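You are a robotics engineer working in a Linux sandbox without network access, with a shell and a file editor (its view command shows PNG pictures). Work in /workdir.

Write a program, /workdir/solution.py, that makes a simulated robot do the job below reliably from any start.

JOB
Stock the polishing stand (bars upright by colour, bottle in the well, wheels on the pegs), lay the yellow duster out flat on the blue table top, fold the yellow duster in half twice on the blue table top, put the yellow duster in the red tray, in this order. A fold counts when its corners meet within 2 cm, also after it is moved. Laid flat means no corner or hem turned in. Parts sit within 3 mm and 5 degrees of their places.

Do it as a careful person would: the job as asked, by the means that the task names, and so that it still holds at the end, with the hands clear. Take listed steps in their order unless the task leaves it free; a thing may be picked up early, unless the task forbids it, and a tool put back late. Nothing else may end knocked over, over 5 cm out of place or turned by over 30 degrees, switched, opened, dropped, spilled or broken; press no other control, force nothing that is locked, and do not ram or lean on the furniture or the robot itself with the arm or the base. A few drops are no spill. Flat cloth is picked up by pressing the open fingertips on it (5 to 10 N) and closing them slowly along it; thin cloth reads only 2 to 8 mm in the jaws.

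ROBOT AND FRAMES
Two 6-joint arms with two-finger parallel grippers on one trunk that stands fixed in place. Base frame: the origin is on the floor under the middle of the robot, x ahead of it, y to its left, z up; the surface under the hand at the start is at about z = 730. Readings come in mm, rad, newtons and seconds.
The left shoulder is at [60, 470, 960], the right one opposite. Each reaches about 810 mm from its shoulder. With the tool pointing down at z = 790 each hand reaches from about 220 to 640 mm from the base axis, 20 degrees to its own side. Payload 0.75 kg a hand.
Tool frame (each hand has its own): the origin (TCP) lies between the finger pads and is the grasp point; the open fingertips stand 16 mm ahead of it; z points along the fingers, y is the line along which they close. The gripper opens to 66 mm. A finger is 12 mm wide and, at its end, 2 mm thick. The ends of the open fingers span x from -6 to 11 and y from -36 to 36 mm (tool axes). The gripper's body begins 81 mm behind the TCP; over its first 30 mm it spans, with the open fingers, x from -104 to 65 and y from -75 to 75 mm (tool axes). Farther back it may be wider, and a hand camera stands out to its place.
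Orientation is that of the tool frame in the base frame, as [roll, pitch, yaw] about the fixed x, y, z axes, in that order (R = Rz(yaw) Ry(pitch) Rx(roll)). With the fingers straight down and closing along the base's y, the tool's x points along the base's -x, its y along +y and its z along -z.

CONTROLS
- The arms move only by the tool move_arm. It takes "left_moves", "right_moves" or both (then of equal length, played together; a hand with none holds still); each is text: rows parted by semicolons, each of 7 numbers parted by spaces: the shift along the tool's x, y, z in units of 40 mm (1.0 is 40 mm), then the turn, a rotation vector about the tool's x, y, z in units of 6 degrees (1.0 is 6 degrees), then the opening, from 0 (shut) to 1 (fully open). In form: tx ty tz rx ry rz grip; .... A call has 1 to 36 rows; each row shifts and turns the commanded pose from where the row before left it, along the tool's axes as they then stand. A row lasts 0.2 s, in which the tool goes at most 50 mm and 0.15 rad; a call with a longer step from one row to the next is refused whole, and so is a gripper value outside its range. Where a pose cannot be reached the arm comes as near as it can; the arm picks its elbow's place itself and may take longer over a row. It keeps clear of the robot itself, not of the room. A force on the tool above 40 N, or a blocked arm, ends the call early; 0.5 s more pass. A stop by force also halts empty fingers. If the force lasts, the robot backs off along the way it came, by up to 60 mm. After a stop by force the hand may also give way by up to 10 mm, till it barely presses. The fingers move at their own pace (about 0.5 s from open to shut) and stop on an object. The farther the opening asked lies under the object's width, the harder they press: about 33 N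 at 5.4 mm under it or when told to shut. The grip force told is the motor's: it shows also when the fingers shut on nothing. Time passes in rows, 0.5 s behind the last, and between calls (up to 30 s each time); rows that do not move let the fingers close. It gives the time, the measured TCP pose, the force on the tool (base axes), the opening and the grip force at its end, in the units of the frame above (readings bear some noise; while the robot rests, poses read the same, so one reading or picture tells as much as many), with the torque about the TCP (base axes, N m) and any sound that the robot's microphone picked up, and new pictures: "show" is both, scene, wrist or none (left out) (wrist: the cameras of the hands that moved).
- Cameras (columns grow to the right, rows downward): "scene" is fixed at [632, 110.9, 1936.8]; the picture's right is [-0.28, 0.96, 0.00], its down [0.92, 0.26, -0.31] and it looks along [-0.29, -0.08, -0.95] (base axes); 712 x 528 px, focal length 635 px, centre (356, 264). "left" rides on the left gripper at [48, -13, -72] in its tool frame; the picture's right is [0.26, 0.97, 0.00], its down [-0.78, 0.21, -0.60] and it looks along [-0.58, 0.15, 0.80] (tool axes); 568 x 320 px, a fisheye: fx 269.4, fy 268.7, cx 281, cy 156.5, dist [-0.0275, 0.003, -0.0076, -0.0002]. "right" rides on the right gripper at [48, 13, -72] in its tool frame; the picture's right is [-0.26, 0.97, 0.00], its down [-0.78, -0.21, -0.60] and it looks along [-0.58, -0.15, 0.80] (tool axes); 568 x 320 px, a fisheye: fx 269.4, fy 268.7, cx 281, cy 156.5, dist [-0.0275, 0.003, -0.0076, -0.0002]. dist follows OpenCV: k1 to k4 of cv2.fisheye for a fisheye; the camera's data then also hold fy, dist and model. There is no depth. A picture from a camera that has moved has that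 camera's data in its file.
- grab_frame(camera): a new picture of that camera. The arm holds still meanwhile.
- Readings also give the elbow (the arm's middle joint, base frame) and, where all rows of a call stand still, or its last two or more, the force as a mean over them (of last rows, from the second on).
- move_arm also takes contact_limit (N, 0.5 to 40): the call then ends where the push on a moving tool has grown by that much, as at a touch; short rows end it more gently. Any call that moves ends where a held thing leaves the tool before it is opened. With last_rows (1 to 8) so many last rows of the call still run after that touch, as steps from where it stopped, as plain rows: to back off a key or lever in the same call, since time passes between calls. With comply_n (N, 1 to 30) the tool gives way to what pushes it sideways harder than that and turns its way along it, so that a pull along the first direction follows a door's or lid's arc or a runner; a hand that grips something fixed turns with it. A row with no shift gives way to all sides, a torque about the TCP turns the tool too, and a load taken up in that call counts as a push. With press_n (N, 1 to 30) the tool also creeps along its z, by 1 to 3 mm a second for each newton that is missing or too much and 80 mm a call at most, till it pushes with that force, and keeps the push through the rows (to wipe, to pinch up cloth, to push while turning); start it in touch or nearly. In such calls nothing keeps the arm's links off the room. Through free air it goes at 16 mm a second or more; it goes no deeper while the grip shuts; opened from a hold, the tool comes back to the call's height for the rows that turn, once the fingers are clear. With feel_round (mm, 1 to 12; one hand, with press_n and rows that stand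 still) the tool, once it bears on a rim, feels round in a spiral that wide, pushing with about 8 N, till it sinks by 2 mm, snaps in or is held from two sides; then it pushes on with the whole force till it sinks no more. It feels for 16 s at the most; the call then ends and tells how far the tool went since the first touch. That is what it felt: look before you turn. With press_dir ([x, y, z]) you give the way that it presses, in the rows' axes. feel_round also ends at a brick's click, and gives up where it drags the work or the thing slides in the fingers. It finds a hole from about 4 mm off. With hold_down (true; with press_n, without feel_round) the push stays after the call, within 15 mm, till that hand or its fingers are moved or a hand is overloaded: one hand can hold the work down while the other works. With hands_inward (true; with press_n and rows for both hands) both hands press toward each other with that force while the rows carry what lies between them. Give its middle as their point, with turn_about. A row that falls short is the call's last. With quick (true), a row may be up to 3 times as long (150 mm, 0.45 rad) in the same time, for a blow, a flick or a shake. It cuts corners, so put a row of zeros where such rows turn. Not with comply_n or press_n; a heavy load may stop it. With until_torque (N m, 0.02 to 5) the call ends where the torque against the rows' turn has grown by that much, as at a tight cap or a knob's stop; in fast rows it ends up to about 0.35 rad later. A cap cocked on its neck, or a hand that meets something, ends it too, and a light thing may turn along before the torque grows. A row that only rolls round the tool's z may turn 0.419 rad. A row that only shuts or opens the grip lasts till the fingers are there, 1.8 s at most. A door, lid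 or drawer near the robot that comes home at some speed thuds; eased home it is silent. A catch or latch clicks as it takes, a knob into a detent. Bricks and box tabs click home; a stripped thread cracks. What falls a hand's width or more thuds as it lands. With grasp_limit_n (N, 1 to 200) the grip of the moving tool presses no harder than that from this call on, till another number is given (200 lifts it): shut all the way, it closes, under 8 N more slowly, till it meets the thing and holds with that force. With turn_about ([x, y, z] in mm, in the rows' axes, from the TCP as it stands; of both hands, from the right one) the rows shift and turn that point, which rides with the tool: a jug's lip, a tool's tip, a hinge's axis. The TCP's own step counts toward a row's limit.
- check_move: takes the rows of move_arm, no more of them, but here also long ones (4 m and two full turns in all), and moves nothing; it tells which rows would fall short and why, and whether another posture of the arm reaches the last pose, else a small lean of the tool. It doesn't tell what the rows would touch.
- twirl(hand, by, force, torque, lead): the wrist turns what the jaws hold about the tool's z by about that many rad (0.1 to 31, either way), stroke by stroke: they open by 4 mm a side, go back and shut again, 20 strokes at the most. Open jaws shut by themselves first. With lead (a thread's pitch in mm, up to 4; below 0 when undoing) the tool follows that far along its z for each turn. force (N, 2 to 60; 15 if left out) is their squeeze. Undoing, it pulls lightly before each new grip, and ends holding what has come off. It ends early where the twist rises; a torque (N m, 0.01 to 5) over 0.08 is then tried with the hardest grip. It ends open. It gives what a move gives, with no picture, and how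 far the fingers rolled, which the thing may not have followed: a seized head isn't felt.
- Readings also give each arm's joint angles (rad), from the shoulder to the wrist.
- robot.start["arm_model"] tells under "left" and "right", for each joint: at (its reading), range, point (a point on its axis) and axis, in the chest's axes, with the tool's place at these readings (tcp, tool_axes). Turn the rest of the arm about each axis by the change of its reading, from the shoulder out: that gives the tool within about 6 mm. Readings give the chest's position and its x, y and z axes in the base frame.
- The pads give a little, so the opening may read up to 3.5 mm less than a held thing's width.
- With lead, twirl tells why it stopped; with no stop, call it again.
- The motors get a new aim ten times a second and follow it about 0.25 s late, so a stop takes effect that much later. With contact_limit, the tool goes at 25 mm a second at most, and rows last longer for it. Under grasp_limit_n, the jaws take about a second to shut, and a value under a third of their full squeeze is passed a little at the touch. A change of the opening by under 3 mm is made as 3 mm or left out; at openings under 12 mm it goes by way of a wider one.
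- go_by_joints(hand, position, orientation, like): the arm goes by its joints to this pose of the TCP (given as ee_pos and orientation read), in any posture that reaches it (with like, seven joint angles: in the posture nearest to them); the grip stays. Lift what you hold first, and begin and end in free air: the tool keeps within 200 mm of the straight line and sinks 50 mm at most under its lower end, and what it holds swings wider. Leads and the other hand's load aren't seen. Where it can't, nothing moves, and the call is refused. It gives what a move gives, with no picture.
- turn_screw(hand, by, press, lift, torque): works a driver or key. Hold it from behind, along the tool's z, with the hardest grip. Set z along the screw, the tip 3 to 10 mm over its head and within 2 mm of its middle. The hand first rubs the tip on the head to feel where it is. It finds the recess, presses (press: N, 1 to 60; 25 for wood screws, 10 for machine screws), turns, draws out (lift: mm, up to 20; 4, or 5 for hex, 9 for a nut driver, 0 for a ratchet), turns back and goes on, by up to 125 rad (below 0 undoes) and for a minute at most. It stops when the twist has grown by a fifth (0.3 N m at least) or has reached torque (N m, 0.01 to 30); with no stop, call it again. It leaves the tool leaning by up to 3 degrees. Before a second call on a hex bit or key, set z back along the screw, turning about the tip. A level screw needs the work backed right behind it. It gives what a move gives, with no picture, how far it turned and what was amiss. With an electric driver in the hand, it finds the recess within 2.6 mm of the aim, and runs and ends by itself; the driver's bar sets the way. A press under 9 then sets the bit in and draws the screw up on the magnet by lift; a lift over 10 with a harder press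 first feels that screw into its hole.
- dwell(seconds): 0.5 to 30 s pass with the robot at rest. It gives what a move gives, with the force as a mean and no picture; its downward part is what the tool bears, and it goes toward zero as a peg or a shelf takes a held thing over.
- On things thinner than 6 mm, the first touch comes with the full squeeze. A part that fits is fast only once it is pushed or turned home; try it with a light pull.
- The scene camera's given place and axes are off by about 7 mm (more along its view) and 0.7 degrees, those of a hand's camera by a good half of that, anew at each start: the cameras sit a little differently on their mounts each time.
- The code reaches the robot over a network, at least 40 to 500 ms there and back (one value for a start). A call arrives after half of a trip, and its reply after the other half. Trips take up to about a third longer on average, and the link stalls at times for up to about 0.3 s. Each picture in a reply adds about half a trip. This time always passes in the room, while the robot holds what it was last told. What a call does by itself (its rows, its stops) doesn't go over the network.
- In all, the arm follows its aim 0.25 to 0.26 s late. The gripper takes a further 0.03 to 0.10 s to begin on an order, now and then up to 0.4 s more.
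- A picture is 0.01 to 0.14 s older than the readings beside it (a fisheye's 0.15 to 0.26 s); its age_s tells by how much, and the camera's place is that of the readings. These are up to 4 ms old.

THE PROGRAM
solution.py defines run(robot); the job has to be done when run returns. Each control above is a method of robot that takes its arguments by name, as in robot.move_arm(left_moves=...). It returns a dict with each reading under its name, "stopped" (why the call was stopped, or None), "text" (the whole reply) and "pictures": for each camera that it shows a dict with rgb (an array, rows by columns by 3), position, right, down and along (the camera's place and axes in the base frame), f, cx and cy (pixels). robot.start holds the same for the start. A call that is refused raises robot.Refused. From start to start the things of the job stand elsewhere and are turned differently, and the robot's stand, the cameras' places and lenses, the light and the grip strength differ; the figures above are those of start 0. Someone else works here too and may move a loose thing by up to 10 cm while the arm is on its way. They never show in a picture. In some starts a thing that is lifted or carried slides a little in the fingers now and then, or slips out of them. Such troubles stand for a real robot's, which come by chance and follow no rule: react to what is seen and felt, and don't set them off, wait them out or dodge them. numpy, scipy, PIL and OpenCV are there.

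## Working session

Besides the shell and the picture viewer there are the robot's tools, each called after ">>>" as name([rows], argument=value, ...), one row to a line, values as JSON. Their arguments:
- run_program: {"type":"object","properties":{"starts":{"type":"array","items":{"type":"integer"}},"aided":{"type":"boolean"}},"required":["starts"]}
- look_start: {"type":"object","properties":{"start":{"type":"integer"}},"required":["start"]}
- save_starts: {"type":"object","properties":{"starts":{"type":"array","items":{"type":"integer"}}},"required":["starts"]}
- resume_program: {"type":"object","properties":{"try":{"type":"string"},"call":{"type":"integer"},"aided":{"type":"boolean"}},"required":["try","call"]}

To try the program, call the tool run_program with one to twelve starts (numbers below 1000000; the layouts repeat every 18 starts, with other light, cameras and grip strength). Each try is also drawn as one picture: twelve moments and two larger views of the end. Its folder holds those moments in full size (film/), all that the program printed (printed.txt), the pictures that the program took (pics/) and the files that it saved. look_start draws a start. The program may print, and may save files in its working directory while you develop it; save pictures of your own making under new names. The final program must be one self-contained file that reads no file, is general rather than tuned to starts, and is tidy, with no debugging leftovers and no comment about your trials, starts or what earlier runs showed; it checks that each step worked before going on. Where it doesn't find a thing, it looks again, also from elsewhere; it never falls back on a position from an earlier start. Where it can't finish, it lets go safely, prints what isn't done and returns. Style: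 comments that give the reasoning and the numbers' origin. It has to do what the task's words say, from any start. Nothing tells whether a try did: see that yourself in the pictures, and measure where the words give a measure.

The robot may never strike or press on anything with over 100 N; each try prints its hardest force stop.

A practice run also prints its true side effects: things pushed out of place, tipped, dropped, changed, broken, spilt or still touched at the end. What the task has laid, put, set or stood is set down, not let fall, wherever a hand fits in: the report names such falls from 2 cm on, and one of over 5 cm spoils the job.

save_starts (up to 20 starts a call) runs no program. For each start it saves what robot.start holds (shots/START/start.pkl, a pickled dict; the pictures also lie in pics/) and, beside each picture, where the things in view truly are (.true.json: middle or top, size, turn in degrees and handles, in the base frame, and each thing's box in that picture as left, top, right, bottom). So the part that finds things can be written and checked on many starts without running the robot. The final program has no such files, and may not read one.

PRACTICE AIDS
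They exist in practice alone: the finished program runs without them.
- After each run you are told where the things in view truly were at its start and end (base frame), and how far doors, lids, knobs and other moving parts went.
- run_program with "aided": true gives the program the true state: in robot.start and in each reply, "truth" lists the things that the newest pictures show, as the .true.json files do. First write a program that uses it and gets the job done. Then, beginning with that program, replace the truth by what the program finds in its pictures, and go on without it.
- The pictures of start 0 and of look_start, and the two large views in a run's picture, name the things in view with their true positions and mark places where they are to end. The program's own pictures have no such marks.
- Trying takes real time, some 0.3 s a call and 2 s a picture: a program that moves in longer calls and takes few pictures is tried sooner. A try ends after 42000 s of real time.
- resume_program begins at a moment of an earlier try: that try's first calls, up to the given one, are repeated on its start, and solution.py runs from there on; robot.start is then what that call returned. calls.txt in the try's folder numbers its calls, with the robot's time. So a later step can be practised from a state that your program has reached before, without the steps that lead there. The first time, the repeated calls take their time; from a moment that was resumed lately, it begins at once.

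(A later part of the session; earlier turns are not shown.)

```bash
cd /workdir && dev/fq.sh 163 | cut -c1-260; cd dev && python3 t99.py 163
```

```text
## 108
290 = F1 [[75,141,29],[75,-142,8],[74,-143,2],[74,139,25]] top 40 GAP [(6,1),(5,2)] [149 293] s4 .999 1 True
oh 24.8 skew 2.6 grip 2.3 depth 18.1 last 0 laid 2.3 [ 1.6 7.8 -5.8]
299 = F2 [[68,-74,16],[79,-64,8],[77,-65,1],[70,-69,18]] top 21 GAP [20 15] [149 147] s9 .998 0 True
317 = TR [[65,-75,22],[76,-68,12],[75,-67,5],[75,-56,13]] top 28 GAP [23 21] [147 149] s7 .998 -1 True
## 109
249 = F1 [[64,139,33],[61,-143,7],[68,-150,12],[69,134,36]] top 43 GAP [(10,9),(7,6)] [147 291] s5 .998 1 True
oh 24.8 skew -0.7 grip 2.3 depth 18.3 last -6 laid 2.3 [ 2.9 8 -9.3]
258 = F2 [[66,-74,12],[64,-70,1],[70,-76,3],[70,-78,9]] top 32 GAP [13 10] [147 147] s6 .999 0 True
275 = TR [[71,-65,12],[66,-72,5],[72,-79,8],[71,-79,15]] top 22 GAP [15 14] [148 148] s6 .999 3 True
414 = F1 [[64,-150,4],[65,133,27],[72,140,31],[57,-133,17]] top 41 GAP [(11,10),(23,18)] [147 290] s3 .999 0 True
oh 26.2 skew 2.0 grip 2.3 depth 20.7 last -4 laid 2.3 [ 3.6 8.1 -7.6]
423 = F2 [[66,-72,1],[73,-61,20],[68,-78,22],[60,-58,11]] top 25 GAP [24 22] [148 151] s9 .983 -5 True
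440 = TR [[72,-81,5],[72,-57,22],[68,-73,17],[60,-57,12]] top 31 GAP [29 27] [144 151] s5 .998 1 True
613 = F1 [[51,-152,1],[61,130,21],[72,138,28],[67,-130,11]] top 42 GAP [(15,14),(28,27)] [149 291] s11 .985 2 True
oh 25.7 skew 6.9 grip 2.3 depth 18.7 last -4 laid 2.6 [ 3.3 6.7 -8.1]
622 = F2 [[55,-77,1],[54,-65,13],[63,-81,9],[71,-62,11]] top 33 GAP [25 23] [147 149] s10 .989 -1 True
641 = TR [[56,-84,7],[55,-60,15],[62,-78,16],[70,-66,17]] top 35 GAP [25 24] [146 153] s12 .986 1 True
## 110
411 = F1 [[68,-148,6],[56,129,18],[73,137,32],[64,-142,17]] top 43 GAP [(23,18),(13,8)] [148 302] s5 .993 2 True
oh 23.2 skew 3.4 grip 2.3 depth 16.0 last 16 laid 2.3 [-1.1 7.5 -8 ]
420 = F2 [[69,-71,4],[55,-52,24],[65,-76,14],[68,-63,14]] top 28 GAP [31 26] [147 148] s7 .995 2 True
437 = TR [[68,-71,8],[51,-48,26],[66,-70,16],[68,-61,16]] top 32 GAP [34 29] [146 148] s9 .994 -3 True
545 = F1 [[68,-155,10],[65,-135,1],[14,143,17],[77,108,31]] top 45 GAP [(22,20),(74,72)] [155 307] s26 .959 1 False
686 = F1 [[65,-144,9],[54,121,39],[61,86,12],[60,-126,18]] top 49 GAP [(45,36),(21,19)] [148 289] s19 .964 0 False
## 111
## 112
263 = F1 [[53,-146,1],[41,124,41],[67,133,42],[69,-145,6]] top 48 GAP [(28,28),(17,16)] [149 295] s8 .990 0 True
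oh 17.5 skew -6.2 grip 2.4 depth 11.0 last 10 laid 2.4 [ 0.4 7.8 -7.4]
272 = F2 [[52,-68,1],[63,-61,7],[67,-74,1],[68,-66,1]] top 23 GAP [16 16] [149 146] s6 .999 -1 True
289 = TR [[52,-71,5],[75,-55,11],[71,-70,6],[67,-67,5]] top 34 GAP [28 28] [149 145] s9 .998 1 True
372 = F1 [[75,138,31],[41,127,22],[65,-148,3],[69,-145,5]] top 34 GAP [(36,35),(5,5)] [147 296] s5 1.000 3 True
oh 26.9 skew 2.4 grip 9.5 depth 18.6 last 14 laid 9.0 [ 1.8 7.7 -7.3]
381 = F2 [[69,-82,1],[54,-55,25],[65,-57,2],[69,-54,2]] top 31 GAP [40 31] [148 165] s15 .973 1 False
503 = F1 [[59,137,34],[52,132,33],[68,-146,7],[58,-139,1]] top 44 GAP [(9,9),(14,12)] [145 291] s6 .995 -1 True
oh 20.8 skew -10.9 grip 1.7 depth 13.6 last 12 laid 1.7 [ 1 9.6 -8 ]
512 = F2 [[65,-44,9],[1,57,3],[68,-78,8],[59,-71,1]] top 31 GAP [34 34] [147 156] s5 .997 0 True
529 = TR [[84,-14,6],[-3,57,7],[71,-78,11],[61,-73,5]] top 34 GAP [111 111] [148 158] s15 1.019 -11 False
695 = F1 [[71,141,27],[70,-141,5],[68,-146,3],[22,131,22]] top 38 GAP [(6,5),(50,50)] [147 296] s7 1.001 0 True
oh 25.1 skew 2.8 grip 2.4 depth 18.3 last 14 laid 2.4 [ 3.1 7.3 -3.1]
704 = F2 [[63,-75,1],[67,-59,2],[64,-62,1],[24,-61,25]] top 25 GAP [49 43] [146 150] s9 .992 2 True
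723 = TR [[66,-75,6],[68,-66,6],[68,-66,5],[27,-54,29]] top 29 GAP [50 44] [146 150] s9 .993 1 True
## 113
285 = F1 [[71,-151,7],[60,-145,5],[59,138,36],[74,129,38]] top 43 GAP [(13,13),(18,17)] [144 295] s6 .998 1 True
oh 24.4 skew 0.0 grip 2.4 depth 16.9 last -6 laid 2.4 [ 2.9 5.8 -7.9]
294 = F2 [[71,-79,2],[61,-72,1],[57,-77,7],[68,-77,4]] top 24 GAP [15 14] [145 149] s6 .998 1 True
311 = TR [[74,-78,6],[66,-72,6],[64,-71,11],[71,-78,8]] top 23 GAP [13 12] [147 149] s10 .997 1 True
537 = F1 [[71,-147,5],[65,107,45],[61,130,33],[55,-145,1]] top 45 GAP [(26,23),(17,16)] [146 289] s5 .991 1 True
oh 22.1 skew -8.1 grip 2.4 depth 13.7 last -10 laid 2.4 [ 1 6.8 -9.2]
546 = F2 [[69,-72,2],[66,-81,1],[58,-76,24],[53,-70,1]] top 36 GAP [25 17] [150 136] s7 1.006 1 True
563 = TR [[71,-75,5],[75,-75,6],[70,-58,18],[57,-71,5]] top 33 GAP [23 19] [151 151] s16 .976 -3 True
663 = F1 [[67,-143,23],[64,109,45],[60,118,43],[60,-148,6]] top 45 GAP [(10,10),(19,9)] [144 288] s14 .986 1 True
oh 22.8 skew -17.5 grip 1.8 depth 15.2 last -8 laid 1.8 [ -0.8 7 -12 ]
672 = F2 [[63,-75,22],[0,38,18],[74,-46,2],[56,-80,4]] top 23 GAP [114 112] [149 149] s9 .998 3 True
689 = TR [[68,-77,27],[2,36,16],[84,-23,5],[63,-83,11]] top 28 GAP [102 101] [146 160] s8 1.002 -5 False
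## 115
296 = F1 [[76,143,26],[62,-141,23],[70,-139,3],[66,139,17]] top 40 GAP [(22,8),(14,11)] [148 293] s7 .994 1 True
oh 26.8 skew 6.1 grip 11.3 depth 18.7 last 8 laid 3.1 [ 1.2 5.5 -4.9]
305 = F2 [[68,-81,4],[75,-56,8],[72,-52,1],[56,-71,9]] top 23 GAP [29 29] [149 152] s7 .998 1 True
322 = TR [[70,-78,11],[77,-63,12],[74,-60,5],[64,-59,17]] top 29 GAP [21 20] [149 153] s9 .988 -4 True
525 = F1 [[71,-143,9],[71,-135,20],[76,136,44],[66,136,28]] top 44 GAP [(14,8),(19,10)] [148 292] s4 .998 1 True
oh 25.2 skew 3.0 grip 2.3 depth 18.9 last 6 laid 2.3 [ 1.2 7.3 -8 ]
534 = F2 [[71,-70,7],[74,-63,14],[67,-76,16],[64,-61,20]] top 24 GAP [17 15] [146 147] s6 1.001 1 True
551 = TR [[75,-73,10],[74,-55,17],[70,-66,15],[62,-55,22]] top 33 GAP [25 22] [147 149] s10 .993 -2 True
668 = F1 [[71,-144,1],[64,135,33],[70,142,30],[48,-147,1]] top 44 GAP [(10,9),(23,23)] [147 292] s5 .994 1 True
oh 26.0 skew -1.4 grip 2.5 depth 19.3 last 8 laid 2.4 [ 0.8 8.1 -8.3]
677 = F2 [[72,-69,1],[48,-65,5],[63,-63,13],[52,-71,1]] top 31 GAP [25 24] [148 140] s10 .994 1 True
694 = TR [[74,-73,5],[67,-53,16],[73,-53,21],[56,-77,5]] top 32 GAP [33 29] [147 151] s5 .998 -2 True
## 116
346 = F1 [[69,-146,6],[70,132,26],[75,141,25],[73,-142,9]] top 36 GAP [(10,10),(6,6)] [145 294] s5 1.001 3 True
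oh 28.7 skew -0.9 grip 2.3 depth 23.0 last 28 laid 2.5 [-0 10.5 -5 ]
355 = F2 [[72,-75,3],[72,-58,8],[72,-74,8],[76,-71,5]] top 18 GAP [18 17] [147 147] s5 .998 3 True
372 = TR [[76,-77,7],[76,-46,11],[75,-65,11],[77,-75,10]] top 27 GAP [31 31] [148 158] s7 .995 -1 False
## 118
275 = F1 [[77,134,32],[50,152,15],[75,-129,12],[47,-139,2]] top 40 GAP [(36,32),(32,30)] [146 290] s20 .990 1 False
602 = F1 [[67,-139,8],[55,136,11],[70,143,41],[63,-137,23]] top 42 GAP [(34,17),(16,4)] [144 286] s9 .997 0 True
oh 23.6 skew 4.6 grip 2.4 depth 17.3 last 6 laid 2.6 [ 1.7 7.1 -8.3]
611 = F2 [[69,-71,4],[38,-43,30],[62,-76,11],[72,-70,15]] top 30 GAP [49 43] [148 147] s7 .998 0 True
628 = TR [[70,-71,10],[38,-29,34],[62,-61,13],[73,-57,15]] top 34 GAP [58 53] [145 145] s9 .997 -4 True
## 120
303 = F1 [[74,136,32],[69,98,28],[80,-144,3],[69,-134,1]] top 44 GAP [(38,38),(15,15)] [148 286] s4 .997 2 True
oh 12.5 skew -24.5 grip 2.3 depth 7.7 last -12 laid 2.4 [ 1.3 8 -8.5]
312 = F2 [[87,-64,21],[90,-70,1],[60,-79,1],[53,-67,1]] top 22 GAP [40 37] [160 149] s31 .979 10 False
449 = F1 [[70,142,28],[78,121,32],[80,-146,7],[73,-136,1]] top 42 GAP [(23,23),(13,12)] [147 290] s7 .989 2 True
oh 17.4 skew -6.8 grip 2.5 depth 11.5 last -10 laid 2.8 [ 3.3 8.1 -6.7]
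458 = F2 [[74,-71,21],[80,-58,13],[75,-72,7],[69,-64,1]] top 25 GAP [22 16] [151 148] s10 .990 4 True
475 = TR [[83,-65,22],[84,-60,9],[78,-76,11],[71,-70,5]] top 26 GAP [21 17] [151 151] s12 .993 0 True
656 = F1 [[76,144,38],[78,-134,10],[72,-144,2],[68,130,29]] top 46 GAP [(14,12),(18,16)] [146 287] s8 .996 -1 True
oh 17.7 skew 0.5 grip 2.4 depth 10.9 last -8 laid 2.4 [ 4.6 6.8 -7.8]
665 = F2 [[76,-78,10],[81,-57,8],[73,-66,1],[67,-55,20]] top 31 GAP [27 25] [145 149] s11 .996 -1 True
682 = TR [[77,-78,18],[82,-67,13],[74,-75,5],[65,-49,25]] top 29 GAP [34 31] [148 148] s7 .995 1 True
## 121
230 = F1 [[75,-147,3],[74,138,25],[67,140,18],[67,-142,1]] top 41 GAP [(10,7),(10,9)] [148 296] s5 .990 2 True
oh 24.2 skew 0.2 grip 2.4 depth 17.6 last 16 laid 2.4 [ 1.2 8.5 -7.2]
239 = F2 [[74,-73,3],[72,-70,15],[69,-66,15],[66,-68,1]] top 32 GAP [15 9] [147 149] s7 .997 2 True
258 = TR [[74,-77,8],[72,-55,17],[71,-49,15],[67,-73,6]] top 26 GAP [29 28] [146 159] s9 .999 3 False
## 123
267 = F1 [[77,142,26],[69,-143,9],[61,-141,1],[65,136,26]] top 43 GAP [(11,8),(13,13)] [149 285] s4 .999 5 True
oh 26.5 skew 4.0 grip 2.3 depth 20.5 last -6 laid 2.3 [ 2.7 8.5 -7.1]
276 = F2 [[68,-78,8],[70,-64,4],[62,-62,1],[66,-61,8]] top 28 GAP [19 17] [149 150] s13 .992 2 True
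293 = TR [[71,-75,13],[74,-71,8],[67,-68,5],[71,-56,11]] top 30 GAP [19 19] [148 146] s5 .995 -2 True
452 = F1 [[67,142,34],[58,-140,1],[67,-144,1],[71,139,33]] top 42 GAP [(10,10),(6,6)] [148 286] s14 .997 3 True
oh 22.4 skew 2.8 grip 2.3 depth 15.9 last -8 laid 2.3 [ 2.3 6.8 -6.6]
461 = F2 [[61,-71,10],[60,-67,1],[70,-71,1],[68,-74,7]] top 39 GAP [13 10] [149 146] s7 .993 2 True
478 = TR [[67,-61,11],[62,-74,5],[71,-76,5],[69,-76,11]] top 26 GAP [16 15] [148 148] s4 .998 5 True
691 = F1 [[56,144,12],[51,-129,1],[64,-143,10],[65,135,33]] top 41 GAP [(21,19),(25,13)] [148 286] s13 .994 3 True
oh 26.3 skew 10.5 grip 2.5 depth 20.0 last -6 laid 2.5 [ 1.2 6.5 -5.9]
700 = F2 [[40,-58,38],[62,-57,1],[70,-65,6],[50,-75,14]] top 38 GAP [44 31] [146 142] s22 .996 1 False
108 TWLF par 0 z 1,6,2,1     side -2,0,-9,5       dg -3,-2   | R 1,1,6      L 1,2,4      | 2,1,7      -9,-9,15   -7,-4,17  
109  TWL par 1 z 1,1,1,1     side -1,5,-7,-8      dg -7,-1   | R 7,-7,5     L 5,-5,3     | 6,-6,2     6,-8,8     2,-4,11   
109 TTWI par 0 z 4,12,3,4    side -17,-11,3,-16   dg 0,-29   | R -7,17,13   L 7,7,4      | -6,14,10   2,-6,21    7,11,19   
109 LILI par 0 z 7,10,3,1    side -12,-15,-1,-7   dg -4,-21  | R 16,22,10   L 11,8,7     | 16,15,10   8,-4,8     -1,12,12  
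110 LIOL par 0 z 1,11,2,15   side -13,-3,-10,-13  dg -4,-24  | R -4,6,11    L 17,8,14    | -1,8,10    -4,-5,10   -14,19,20 
110 WWTW par 1 z 6,6,10,11   side -10,-13,-8,-7   dg -24,-3  | R 3,-20,9    L 63,-35,14  |
110 TTWI par 0 z 1,14,16,6   side -20,-18,-16,-9  dg -9,-36  | R -5,18,9    L 7,-35,-27  |
112 TWIL par 0 z 1,2,8,1     side 0,0,-7,-3       dg -7,0    | R 16,1,5     L 26,9,1     | 16,2,0     15,-6,0    11,7,6    
112 TTWL par 0 z 10,1,7,7    side -4,-1,0,-20     dg -7,-10  | R 4,3,2      L 34,11,9    | 4,3,0      4,-25,-1   -11,2,23  
112 TTWW par 1 z 8,12,1,8    side -4,-14,-7,-14   dg -18,-9  | R 10,-7,6    L -7,-5,-1   | 9,-7,7     -58,128,2  6,27,8    
112 IOIL par 0 z 5,1,12,16   side -7,0,-11,-5     dg -3,-14  | R 2,5,2      L 49,10,5    | 3,3,1      -1,-13,0   -40,1,24  
113 TWWI par 1 z 2,4,8,1     side -4,0,-1,-4      dg -8,2    | R 11,-6,2    L 15,-9,2    | 10,-7,1    7,-5,3     -4,-5,6   
113 TTLI par 1 z 4,6,19,4    side -4,-12,-5,3     dg -14,1   | R 16,-2,4    L 4,-23,12   | 16,-2,1    13,-11,0   5,-6,23   
113 TWWI par 1 z 4,15,16,1   side -7,-12,-6,-9    dg -14,-10 | R 7,5,17     L 4,-9,2     | 7,5,18     -56,118,14 18,34,-2  
115 WWLI par 0 z 2,20,1,4    side -14,2,-6,-8     dg -5,-14  | R -8,-2,20   L 10,4,9     | 3,-4,7     -4,-29,3   -16,-19,8 
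115 IWLI par 0 z 1,10,7,1    side -5,-2,-7,-5     dg -2,-11  | R 0,8,11     L 10,0,16    | 3,7,7      -4,-6,9    -7,9,13   
115 TTWI par 1 z 1,1,1,8     side -2,-4,-9,-7     dg -11,-4  | R 23,3,0     L -6,-7,3    | 20,2,0     -4,6,4     11,8,12   
116 !ILI par 0 z 1,3,1,1     side 0,2,-4,-7       dg 0,-6    | R 4,4,3      L 5,9,-1     | 4,4,2      0,1,5      0,17,5    
118 WL!L par 0 z 1,1,2,1     side -50,2,-6,-2     dg -35,-5  | R -28,-10,-10 L 27,-18,17  |
118 OIWI par 0 z 5,15,7,25   side -9,3,-12,-16    dg 1,-26   | R -4,2,15    L 15,7,30    | 3,1,11     -7,-5,7    -31,28,26 
120 L!LI par 1 z 1,2,23,16   side -5,-12,-19,-7   dg -29,-2  | R 11,-10,2   L -5,-38,-4  | 7,-12,0    37,-3,0    34,3,20   
120 LILI par 1 z 1,7,3,1     side -4,-16,-14,-3   dg -24,-3  | R 7,-10,6    L 8,-21,4    | 6,-8,6     11,6,12    5,-7,20   
120 WFIL par 0 z 1,6,1,13    side -13,-2,-13,-18  dg -8,-25  | R 6,10,8     L 8,14,9     | 8,9,7      3,-12,9    -6,11,19  
121   TL par 1 z 1,1,4,1     side -6,3,-8,1       dg -5,-2   | R 8,-5,2     L 7,-2,7     | 8,-5,2     6,-2,14    3,2,14    
123 TLLL par 0 z 2,8,1,1     side -6,4,-1,-11     dg -8,-2   | R 8,-2,8     L 12,6,0     | 8,-2,3     6,-16,7    4,1,7     
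123 LIFI par 1 z 9,6,1,1     side -18,-4,0,-4     dg -7,-12  | R 9,-4,0     L 4,-3,-1    | 10,-4,0    8,-7,6     1,-4,9    
123 TWIL par 1 z 15,6,10,1   side -15,-3,-11,-15  dg -27,-4  | R 13,-14,9   L 9,-9,21    | 8,-8,5     -12,-18,13 -22,-1,37 
```

```bash
cd /workdir && cat dev/exp.py dev/debug.py | head -220
```

```text
def queued():
    lines = open('/workdir/dev/queue.txt').read().strip().split('\n')
    open('/workdir/dev/queue.txt', 'w').write('\n'.join(lines[1:]) + '\n'); note('JOB', lines[0]); return lines[0]
import pickle, time, traceback
np.set_printoptions(suppress=True, precision=1, linewidth=220)
_OUT = open('out.txt', 'w')
_STATE = {'n': 0, 't': 0, 'log': [], 'w0': time.time()}
def note(*words):
    print('[%d %.0fs %.0fw]' % (_STATE['n'], _STATE['t'], time.time() - _STATE['w0']), *[('%.2f' % w if isinstance(w, float) else w) for w in words], file=_OUT, flush=True)
class Spy:
    def __init__(s, robot): s.r = robot; s.start = robot.start; s.Refused = robot.Refused; s.truth = robot.start.get('truth')
    def __getattr__(s, name):
        def call(**k):
            r = getattr(s.r, name)(**k); _STATE['n'] += 1; _STATE['t'] = r.get('time', _STATE['t'])
            if r.get('truth'): s.truth = r['truth']
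            s.last = r
            if r.get('stopped'): note('STOP', r['stopped'][:70])
            ex = [l for l in r['text'].split('\n') if not l.startswith(('time', 'left_', 'right_', 'chest', 'left joints', 'right joints', 'taken', 'stopped', 'stops so far'))]
            if ex: note('TEXT', ' / '.join(ex)[:200])
            return r
        return call
_look = World.look
def _spy_look(self, arm=None):
    v = _look(self, arm)
    d = dict(rgb=v.rgb.astype(np.uint8), lens=v.lens.__dict__, p=v.pose.p, R=v.pose.R, clear=np.packbits(v.clear), ref=v.reference, name=arm.name if arm else 'scene',
             truth=getattr(self.robot, 'truth', None), hands={a.name: (a.pose.p, a.pose.R, a.width) for a in self.arms}, given={k: self.given[k] + self.errors[k] for k in ('stand', 'table') if k in self.given})
    pickle.dump(d, open('v%03d.pkl' % _STATE['n'], 'wb'))
    v.number = _STATE['n']
    return v
World.look = _spy_look
def save_world(w, f='world.pkl'):
    pickle.dump(dict(errors=w.errors, given={k: (v.p, v.R) if isinstance(v, Pose) else v for k, v in w.given.items()}, refs=w.references), open(f, 'wb'))
class _P(pickle.Pickler):
    def persistent_id(s, o):
        if isinstance(o, Pose): return ('Pose', o.p, o.R)
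        if isinstance(o, Part): return ('Part', o.colour, o.pose.p, o.pose.R)
        if isinstance(o, Arm): return ('Arm', o.name)
        if isinstance(o, (View, Matches, Spy)): return ('none',)
        return None
def checkpoint(w, tag=''):
    note('CHECKPOINT', tag)
    d = {k: v for k, v in w.__dict__.items() if k not in ('robot', 'sightings', 'left', 'right', 'arms')}
    _P(open('ck%03d.pkl' % _STATE['n'], 'wb')).dump(dict(w=d, arms={a.name: a.__dict__ for a in w.arms}, n=_STATE['n'], truth=w.robot.truth))
def restore(cls, robot, path):
    w = cls.__new__(cls); w.robot = Spy(robot); w.left = Arm.__new__(Arm); w.right = Arm.__new__(Arm); w.arms = (w.left, w.right); w.sightings = []
    class U(pickle.Unpickler):
        def persistent_load(s, i): return Pose(i[1], i[2]) if i[0] == 'Pose' else getattr(w, i[1]) if i[0] == 'Arm' else Part(i[1], Pose(i[2], i[3])) if i[0] == 'Part' else None
    d = U(open(path, 'rb')).load(); w.__dict__.update(d['w'])
    for k, v in d['arms'].items(): getattr(w, k).__dict__.update(v)
    for a in w.arms: a.senses = np.where([1, 0, 0, 1, 0, 1], -np.sign(a.shoulder[1]), 1); a.strayed = False
    _STATE['n'] = d['n']
    if not w.robot.truth: w.robot.truth = d['truth']
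    return w
def resumed(robot):
    """The checkpoint, of those named in dev/resume.txt, that fits the state in which this run begins."""
    if robot.start['time'] < 0.5: return None
    class U(pickle.Unpickler):
        def persistent_load(s, i): return i
    def miss(path):
        d = U(open(path, 'rb')).load()
        return sum(norm(d['arms'][n]['read_pose'][1] - robot.start[n + '_ee_pos']) for n in ('left', 'right'))
    paths = ['/workdir/runs/' + l.strip() for l in open('/workdir/dev/resume.txt') if l.strip()]
    best = min(paths, key=miss); note('resumed', best, miss(best))
    return best
def true(w, name): return [t for t in (w.robot.truth or []) if t['name'] == name]
def cloth_truth(w, tag=''):
    if tag in ('tent', 'sheet', 'laid') or tag.endswith('!'): w.look()
    t = true(w, 'yellow duster')
    if not t: note(tag, 'no cloth truth'); return None
    c = np.array(t[0]['own_corners']); c[:, 2] -= 730
    note(tag, 'CLOTH', c.astype(int).tolist(), 'top', t[0]['top_z'] - 730, 'open', t[0].get('lies_open'))
    return c
def report(w, tag, cloth, ok=None):
    t = true(w, 'yellow duster'); m, ahead, size = cloth.frame()
    words = [np.round(size), 'short %d' % cloth.shortfalls().max(), 'fill %.3f' % (cloth.area / size.prod()), round(angle_of(ahead) / DEG), ok]
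    if t:
        t = t[0]; c = np.array(t['own_corners']) - (0, 0, 730)
        local = np.c_[(c[:, :2] - m) @ np.array([ahead, left_of(ahead)]).T, c[:, 2]]
        gaps = [(round(norm(c[i] - c[j])), round(norm((c[i] - c[j])[:2]))) for i in range(4) for j in range(i) if norm(c[i] - c[j]) < 120]
        words = [np.round(local).astype(int).tolist(), 'top', round(t['top_z'] - 730), 'GAP', gaps if len(gaps) < 3 else np.max(gaps, 0)] + words
    note('=', tag, *words); checkpoint(w)
    if PEEK and tag in ('fold_second', 'into_tray') and size.max() < 190:
        survey(w, cloth, tag); w.park()
PEEK = False
```

```bash
cd /workdir && for d in runs/163_start*; do echo $d $(grep -E 'STOCKED|= fold_first|= into_tray' $d/out.txt | head -3 | cut -c1-32 | tr '\n' ' '); done; grep -n -E "STOP|AIM|STRAY|stretched" runs/163_start108/out.txt | cut -c1-200; tail -42 runs/163_start108/out.txt | cut -c1-220
```

```text
runs/163_start108 [208 393s 502w] STOCKED [] [290 666s 1110w] = fold_first [[ [317 732s 1214w] = into_tray [[6
runs/163_start109 [183 382s 493w] STOCKED [] [249 602s 980w] = fold_first [[6 [275 668s 1078w] = into_tray [[7
runs/163_start110 [197 360s 468w] STOCKED [] [411 1014s 1715w] = fold_first [ [437 1072s 1809w] = into_tray [[
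runs/163_start111 [302 576s 700w] STOCKED []
runs/163_start112 [186 371s 464w] STOCKED [] [263 607s 966w] = fold_first [[5 [289 671s 1067w] = into_tray [[5
runs/163_start113 [185 322s 442w] STOCKED [] [285 632s 1069w] = fold_first [[ [311 693s 1156w] = into_tray [[7
runs/163_start115 [206 414s 512w] STOCKED [] [296 724s 1153w] = fold_first [[ [322 789s 1249w] = into_tray [[7
runs/163_start116 [221 431s 518w] STOCKED [] [346 843s 1318w] = fold_first [[ [372 904s 1420w] = into_tray [[7
runs/163_start118 [193 432s 531w] STOCKED [] [275 707s 1217w] = fold_first [[ [602 1880s 3788w] = fold_first [
runs/163_start120 [180 319s 439w] STOCKED [] [303 707s 1251w] = fold_first [[ [449 1159s 2075w] = fold_first [
runs/163_start121 [182 322s 438w] STOCKED [] [230 467s 795w] = fold_first [[7 [258 527s 883w] = into_tray [[74
runs/163_start123 [184 336s 452w] STOCKED [] [267 610s 1052w] = fold_first [[ [293 669s 1145w] = into_tray [[7
70:[155 308s 414w] STOP stopped in row 3 (right hand): it sank and bears again, or is held fro
94:[200 380s 490w] STOP stopped in row 1 (right hand): the force on the tool passed its limit 
105:[208 393s 502w] AIM right [-5.5 23.3 -2.8]
175:[330 755s 1251w] STOP stopped in row 3 (left hand): the held thing left the tool; the comman
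178:[331 759s 1260w] AIM left [-3.3 29.5  3.7]
193:[351 820s 1468w] STOP stopped in row 2 (left hand): the held thing left the tool; the comman
196:[352 825s 1490w] AIM left [13.3 14.3  1.6]
197:[355 835s 1503w] AIM right [-18.4  20.7  -1. ]
[527 1428s 3208w] SPREAD? CLOTH [[448, -198, 1], [443, -105, 1], [301, -126, 29], [288, -183, 1]] top 59.00 open 0.32
[527 1428s 3208w] RECT [213.4 136.9] [ 5.5 16.8  2.2  4.4] 163.80 [(1.5, 0.4), (2.1, 0.2)] [(128, False)]
[527 1428s 3208w] CHECKPOINT 
[527 1428s 3208w] DOING T!RW!WTTTTTTTTTTTTTTT
[531 1440s 3224w] pressed left [ 283.9 -124.2  733.1] [ 0.6 -4.2  3.1] [-5.1 11.3  8.4] heading 67.33 lean 18.00
[532 1447s 3260w] pinched left [ 4.8 -6.8  3.3] [ 5.1 -7.3 10. ] 2.70
[538 1468s 3345w] SPREAD? CLOTH [[342, -186, 1], [521, -110, 9], [572, 87, 11], [381, -45, 1]] top 46.00 open 0.39
[538 1468s 3345w] RECT [ 93.3 349.8] [11.1 29.7  2.7  9.6] 177.78 [(0.7, 0.9), (1.6, 0.5), (1.8, 0.3), (3.4, 0.1), (3.0, 0.0)] [(94, False), (151, False), (172, False), (195, False), (149, False), (95, False), (216, Fals
[538 1468s 3345w] CHECKPOINT 
[538 1468s 3346w] DOING T!RW!WTTTTTTTTTTTTTTTT
[542 1480s 3370w] pressed left [601.7  45.9 737. ] [ 2.8 -3.   6.8] [-6.4  5.1  7.9] heading -48.96 lean 36.00
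[543 1488s 3420w] pinched left [ 3.9 -8.2  6.4] [1.1 0.1 8.2] 2.00
[549 1508s 3504w] SPREAD? CLOTH [[361, -116, 1], [466, -145, 10], [575, 71, 12], [362, -97, 9]] top 36.00 open 0.36
[549 1508s 3504w] RECT [124.  313.4] [70.3 39.1 10.2 14. ] 172.95 [(2.0, 0.9), (3.5, 0.7), (3.4, 0.7), (1.7, 0.5)] [(311, False), (317, True), (115, False), (305, False), (112, False)]
[549 1508s 3504w] CHECKPOINT 
[549 1508s 3505w] DOING T!RW!WTTTTTTTTTTTTTTTTF
[549 1508s 3505w] HEM [ 420.4 -210.5] [614.7  39.4] 0.68 3.40
[553 1519s 3523w] pressed right [ 420.5 -188.7  734.3] [1.1 0.8 4.3] [-1.9 -1.8 10.4] heading 52.14 lean 0.00
[554 1522s 3536w] pinched right [0.1 2.9 4.7] [-1.6 -1.4  9.5] 2.30
[558 1532s 3586w] pressed left [598.9  33.3 736.8] [ 4.  -2.8  6.8] [-8.4  6.3  8.8] heading -47.86 lean 36.00
[559 1535s 3605w] pinched left [ 5.  -7.3  6.7] [-7.6  4.7 10.9] 2.00
[559 1535s 3605w] run 0.00 275.92 430.56 136.82
[566 1558s 3685w] SPREAD? CLOTH [[476, -235, 16], [397, -49, 10], [403, 81, 18], [417, -159, 1]] top 47.00 open 0.26
[566 1558s 3685w] RECT [ 61.7 315.5] [10.  14.9  3.3 16.1] 145.03 [] []
[566 1558s 3685w] CHECKPOINT 
[566 1558s 3685w] DOING T!RW!WTTTTTTTTTTTTTTTTFI
[566 1558s 3685w] IRON [405.9  99.3] 14.89
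[570 1572s 3720w] unroll left [413.7  56.8   6.7] [-0.1 18.9 -0.2]
[573 1579s 3732w] SPREAD? CLOTH [[476, -235, 16], [397, -49, 10], [408, 83, 15], [417, -159, 1]] top 47.00 open 0.26
[573 1579s 3732w] RECT [ 62.6 314.6] [ 9.  16.8  3.5 26.4] 145.65 [(4.4, 0.6)] [(169, False)]
[573 1579s 3732w] CHECKPOINT 
[573 1579s 3732w] DUSTER ['the duster is not folded twice and in the tray']
[575 1583s 3737w] tracked brown 0.00 0.00 [-0.  0.  0.]
[575 1583s 3737w] tracked green 0.50 0.87 [ 0.4 -0.6  0. ]
[575 1583s 3737w] tracked blue 0.53 0.85 [1.2 0.6 0. ]
[575 1583s 3737w] tracked red 0.74 0.70 [ 5.5 -3.1  0. ]
[575 1583s 3737w] tracked grey 0.71 1.00 [ 0.3 -1.8  0. ]
[575 1583s 3737w] tracked grey 0.78 0.99 [0.2 0.2 0. ]
[575 1583s 3737w] tracked grey 0.68 1.00 [-0.4  1.   0. ]
[577 1587s 3740w] tracked brown 0.53 0.67 [1.  0.8 0. ]
[577 1587s 3740w] STAND MISSING []
[578 1591s 3743w] STAND [] RSS 235
```

```bash
cd /workdir && grep -h -E "held" runs/163_start*/out.txt | grep -v -E "STOP|TEXT" | awk '{printf "%s ", $NF}'; echo; grep -E "STOP" runs/163_start*/out.txt | cut -c6-150 | head -40
```

```text
-0.2])) 0.1])) ])) ])) ])) ])) ])) ])) 9.40 ])) 0.2])) 0.3])) ])) ])) ])) ])) 9.00 4.60 4.30 ])) 0.3])) 0.3])) ])) ])) ])) ])) 7.60 0.7])) -0.3])) -0.9])) 0.6])) None -0.5])) 0.2])) -0.4])) 0.3])) 0.7])) 0.1])) 0.2])) 0.2])) -0.1])) -0.2])) 0.5])) 0.5])) 0.2])) ])) ])) ])) ])) 8.20 7.30 8.80 0.4])) -0.2])) ])) ])) -0.1])) ])) ])) 8.10 9.30 7.80 0.4])) 0.7])) 0.1])) 0.2])) ])) -0.1])) -0.2])) ])) 8.80 5.20 4.30 -0.1])) 0.2])) 0.5])) ])) -0.2])) ])) -0.1])) ])) ])) 4.60 0.2])) -0.2])) -0.1])) ])) ])) ])) ])) 3.50 0.1])) -0.1])) 0.4])) ])) -0.1])) ])) ])) 4.10 4.60 0.8])) 0.2])) 0.2])) ])) ])) ])) ])) 3.60 ])) 0.2])) -0.6])) ])) ])) -0.1])) ])) 3.90 7.60 
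163_start108/out.txt:[155 308s 414w] STOP stopped in row 3 (right hand): it sank and bears again, or is held fro
163_start108/out.txt:[200 380s 490w] STOP stopped in row 1 (right hand): the force on the tool passed its limit 
163_start108/out.txt:[330 755s 1251w] STOP stopped in row 3 (left hand): the held thing left the tool; the comman
163_start108/out.txt:[351 820s 1468w] STOP stopped in row 2 (left hand): the held thing left the tool; the comman
163_start109/out.txt:[64 154s 246w] STOP stopped in row 3 (right hand): it sank and bears again, or is held fro
163_start109/out.txt:[130 292s 399w] STOP stopped in row 3 (right hand): it sank and bears again, or is held fro
163_start109/out.txt:[152 331s 443w] STOP stopped in row 3 (right hand): it sank and bears again, or is held fro
163_start110/out.txt:[59 127s 219w] STOP stopped in row 6 (right hand): the held thing left the tool; the comma
163_start110/out.txt:[81 167s 260w] STOP stopped in row 3 (right hand): it sank and bears again, or is held fro
163_start110/out.txt:[103 206s 300w] STOP stopped in row 3 (right hand): it sank and bears again, or is held fro
163_start110/out.txt:[166 314s 422w] STOP stopped in row 3 (right hand): it sank and bears again, or is held fro
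163_start110/out.txt:[474 1167s 2034w] STOP stopped in row 4 (right hand): the held thing left the tool; the comma
163_start111/out.txt:[189 386s 496w] STOP stopped in row 3 (right hand): it sank and bears again, or is held fro
163_start111/out.txt:[234 463s 580w] STOP stopped in row 3 (left hand): it sank and bears again, or is held from
163_start111/out.txt:[246 484s 604w] STOP stopped in row 3 (left hand): it sank and bears again, or is held from
163_start111/out.txt:[270 528s 651w] STOP stopped in row 3 (right hand): it sank and bears again, or is held fro
163_start111/out.txt:[456 1060s 1605w] STOP stopped in row 3 (right hand): the force on the tool passed its limit 
163_start112/out.txt:[46 125s 206w] STOP stopped in row 3 (right hand): it sank and bears again, or is held fro
163_start112/out.txt:[132 277s 365w] STOP stopped in row 3 (right hand): it sank and bears again, or is held fro
163_start112/out.txt:[154 320s 414w] STOP stopped in row 3 (right hand): it sank and bears again, or is held fro
163_start113/out.txt:[132 242s 357w] STOP stopped in row 3 (right hand): it sank and bears again, or is held fro
163_start113/out.txt:[588 1550s 2769w] STOP stopped in row 4 (left hand): the held thing left the tool; the comman
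163_start115/out.txt:[86 193s 275w] STOP stopped in row 3 (right hand): it sank and bears again, or is held fro
163_start115/out.txt:[108 231s 316w] STOP stopped in row 3 (right hand): it sank and bears again, or is held fro
163_start115/out.txt:[151 314s 410w] STOP stopped in row 3 (right hand): it sank and bears again, or is held fro
163_start115/out.txt:[197 399s 499w] STOP stopped in row 3 (right hand): it sank and bears again, or is held fro
163_start116/out.txt:[96 213s 295w] STOP stopped in row 3 (right hand): it sank and bears again, or is held fro
163_start116/out.txt:[119 257s 338w] STOP stopped in row 3 (right hand): it sank and bears again, or is held fro
163_start116/out.txt:[162 334s 423w] STOP stopped in row 3 (right hand): it sank and bears again, or is held fro
163_start118/out.txt:[66 191s 287w] STOP stopped in row 3 (right hand): it sank and bears again, or is held fro
163_start118/out.txt:[88 231s 329w] STOP stopped in row 3 (right hand): it sank and bears again, or is held fro
163_start118/out.txt:[130 312s 414w] STOP stopped in row 3 (right hand): it sank and bears again, or is held fro
163_start118/out.txt:[184 416s 518w] STOP stopped in row 3 (right hand): it sank and bears again, or is held fro
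163_start120/out.txt:[63 129s 229w] STOP stopped in row 3 (right hand): it sank and bears again, or is held fro
163_start120/out.txt:[127 233s 347w] STOP stopped in row 3 (right hand): it sank and bears again, or is held fro
163_start120/out.txt:[149 273s 390w] STOP stopped in row 3 (right hand): it sank and bears again, or is held fro
163_start120/out.txt:[171 306s 428w] STOP stopped in row 3 (right hand): it sank and bears again, or is held fro
163_start120/out.txt:[315 739s 1297w] STOP stopped in row 4 (left hand): the force on the tool passed its limit a
163_start120/out.txt:[670 1804s 3616w] STOP stopped in row 2 (left hand): the force on the tool passed its limit a
163_start121/out.txt:[131 240s 349w] STOP stopped in row 3 (right hand): it sank and bears again, or is held fro
```

```bash
cd /workdir && cat dev/t99.py; cat dev/tv.py; sed -n 1,60p dev/lib.py
```

```text
from off import *
import glob,re
for d in sorted(glob.glob('/workdir/runs/%s_start*'%sys.argv[1])):
    L=open(d+'/out.txt').read().split('\n'); last=''
    for i,l in enumerate(L):
        if 'DOING' in l: last=l.split()[-1]
        if 'SPREAD?' in l and 'CLOTH' in l: n0=int(l[1:].split()[0])
        if '= fold_first' in l:
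            v=load('%s/v%03d.pkl'%(d,n0)); C=np.array([t for t in v.truth if t['name']=='yellow duster'][0]['own_corners'])-(0,0,730); c=cloth_in(v); m,a,size=c.frame(); loc=(C[:,:2]-m)@np.array([a,left_of(a)]).T
            o=[np.argmax(loc@s) for s in ((-1,-1),(1,-1),(1,1),(-1,1))]   # L1..L4
            F=np.array(eval(re.search(r'\[\[.*?\]\]',l[5:]).group()))[o]; nx=next((x for x in L[i+1:i+40] if '= fold_second' in x),None)
            G=np.array(eval(re.search(r'\[\[.*?\]\]',nx[5:]).group()))[o] if nx else None
            f=lambda x:','.join('%d'%round(y) for y in x)
            print(d[-3:],last[-4:].rjust(4),'par',o[0]%2,'z',f(C[o,2]).ljust(11),'side',f([norm(C[o[k]]-C[o[k-3]])-292 for k in range(4)]).ljust(15),'dg',f([norm(C[o[k]]-C[o[k+2]])-413 for k in (0,1)]).ljust(7),'| R',f(F[1]-F[0]).ljust(10),'L',f(F[2]-F[3]).ljust(10),'|',*([f(G[k]-G[0]).ljust(10) for k in (1,2,3)] if nx else []))
"""python3 dev/tv.py cols res x0,x1 half_y run:nums ... : top views centred on the cloth, true corners marked"""
import sys,re,os; sys.path.insert(0,'/workdir/dev')
from off import *
def topview(v,res,hx,hy,h=2,centre=None):
    t=[t for t in v.truth or [] if t['name']=='yellow duster']
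    c=np.array(t[0]['own_corners']) if t else None
    m=cloth_in(v).frame()[0] if centre is None else centre
    xs=np.arange(-hx,hx,res)+m[0]; ys=np.arange(-hy,hy,res)+m[1]
    P=np.stack([*np.meshgrid(xs,ys,indexing='ij'),np.full((len(xs),len(ys)),730.+h)],-1)
    px=v.project(P).astype(np.float32)
    im=cv2.remap(v.rgb.astype(np.uint8),px[...,0],px[...,1],cv2.INTER_CUBIC)
    if t and not os.environ.get('NOMARK'):
        for k,p in enumerate(c):
            q=v.lift(v.project(np.array(p)),h); u=(int((q[1]-ys[0])/res),int((q[0]-xs[0])/res))
            cv2.circle(im,u,2,(255,0,255),-1); cv2.putText(im,'%d:%d'%(k,p[2]-730),(u[0]+4,u[1]-3),0,.35,(255,0,255),1)
    return im
if __name__=='__main__':
    ims=[];labels=[]; res=float(sys.argv[2]); hx,hy=map(float,sys.argv[3].split(','))
    for a in sys.argv[4:]:
        run,nums=a.split(':')
        for d in sorted(glob.glob('/workdir/runs/%s'%run) or glob.glob('/workdir/runs/%s*'%run)):
            have=[int(f.split('/v')[-1][:-4]) for f in glob.glob(d+'/v*.pkl')]
            if nums.startswith('tag='):
                ns=[int(l[1:].split()[0]) for l in open(d+'/out.txt') if re.search(r'\] (= )?(%s)\b'%nums[4:].replace(',','|'),l)]
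                ns=sorted(set(max(h for h in have if h<=n) for n in ns))
            else: ns=sorted(have) if nums=='all' else [int(n) for n in nums.split(',')]
            for n in ns:
                v=load(d+'/v%03d.pkl'%n)
                if v.name!='scene': continue
                labels.append(d.split('start')[-1]+' %d'%n); ims.append(topview(v,res,hx,hy))
    show(ims,int(sys.argv[1]),1,labels)
"""Stock the polishing stand, spread the duster, fold it twice and put it in the tray.

Lengths are mm, angles rad, poses in the base frame unless a name says otherwise.
"""
import copy
import itertools

import cv2
import numpy as np
from scipy.ndimage import gaussian_filter1d, map_coordinates
from scipy.optimize import least_squares
from scipy.spatial.transform import Rotation

TABLE_Z = 730.0
TABLE_HALF = np.array([240.0, 500.0])
PLATFORM_X, PLATFORM_Z = 182.0, 836.0   # front edge and top of the slab that carries the arms
TIP = 16.0                              # the fingertips stand this far ahead of the TCP
FULL_OPEN = 66.0
UP = np.array([0.0, 0.0, 1.0])
DOWN = np.diag([-1.0, 1.0, -1.0])       # fingers down, closing along y, hand camera on the robot's side
DEG = np.pi / 180


class Failed(Exception):
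    """A step could not be done."""


def rot_z(angle):
    c, s = np.cos(angle), np.sin(angle)
    return np.array([[c, -s, 0.0], [s, c, 0.0], [0.0, 0.0, 1.0]])


def rot_y(angle):
    c, s = np.cos(angle), np.sin(angle)
    return np.array([[c, 0.0, s], [0.0, 1.0, 0.0], [-s, 0.0, c]])


def rot(vector):
    return cv2.Rodrigues(np.asarray(vector, float))[0]


def rotvec(matrix):
    return Rotation.from_matrix(matrix).as_rotvec()


def wrap(angle, period=2 * np.pi):
    return (angle + period / 2) % period - period / 2


def unit(vector):
    return vector / (np.linalg.norm(vector, axis=-1, keepdims=True) + 1e-12)


def norm(vector):
    return np.linalg.norm(vector, axis=-1)


def at(xy, height):
    """The point that lies `height` over the table at xy."""
    return np.array([xy[0], xy[1], TABLE_Z + height])
```

```bash
cd /workdir && python3 dev/tv.py 5 1.1 170,170 163_start109:tag=FLAT 163_start110:tag=FLAT 163_start112:tag=FLAT 163_start120:tag=FLAT 163_start115:tag=FLAT 163_start118:tag=FLAT 163_start113:tag=FLAT 2>&1 | tail -3
```

```text
(no output)
```

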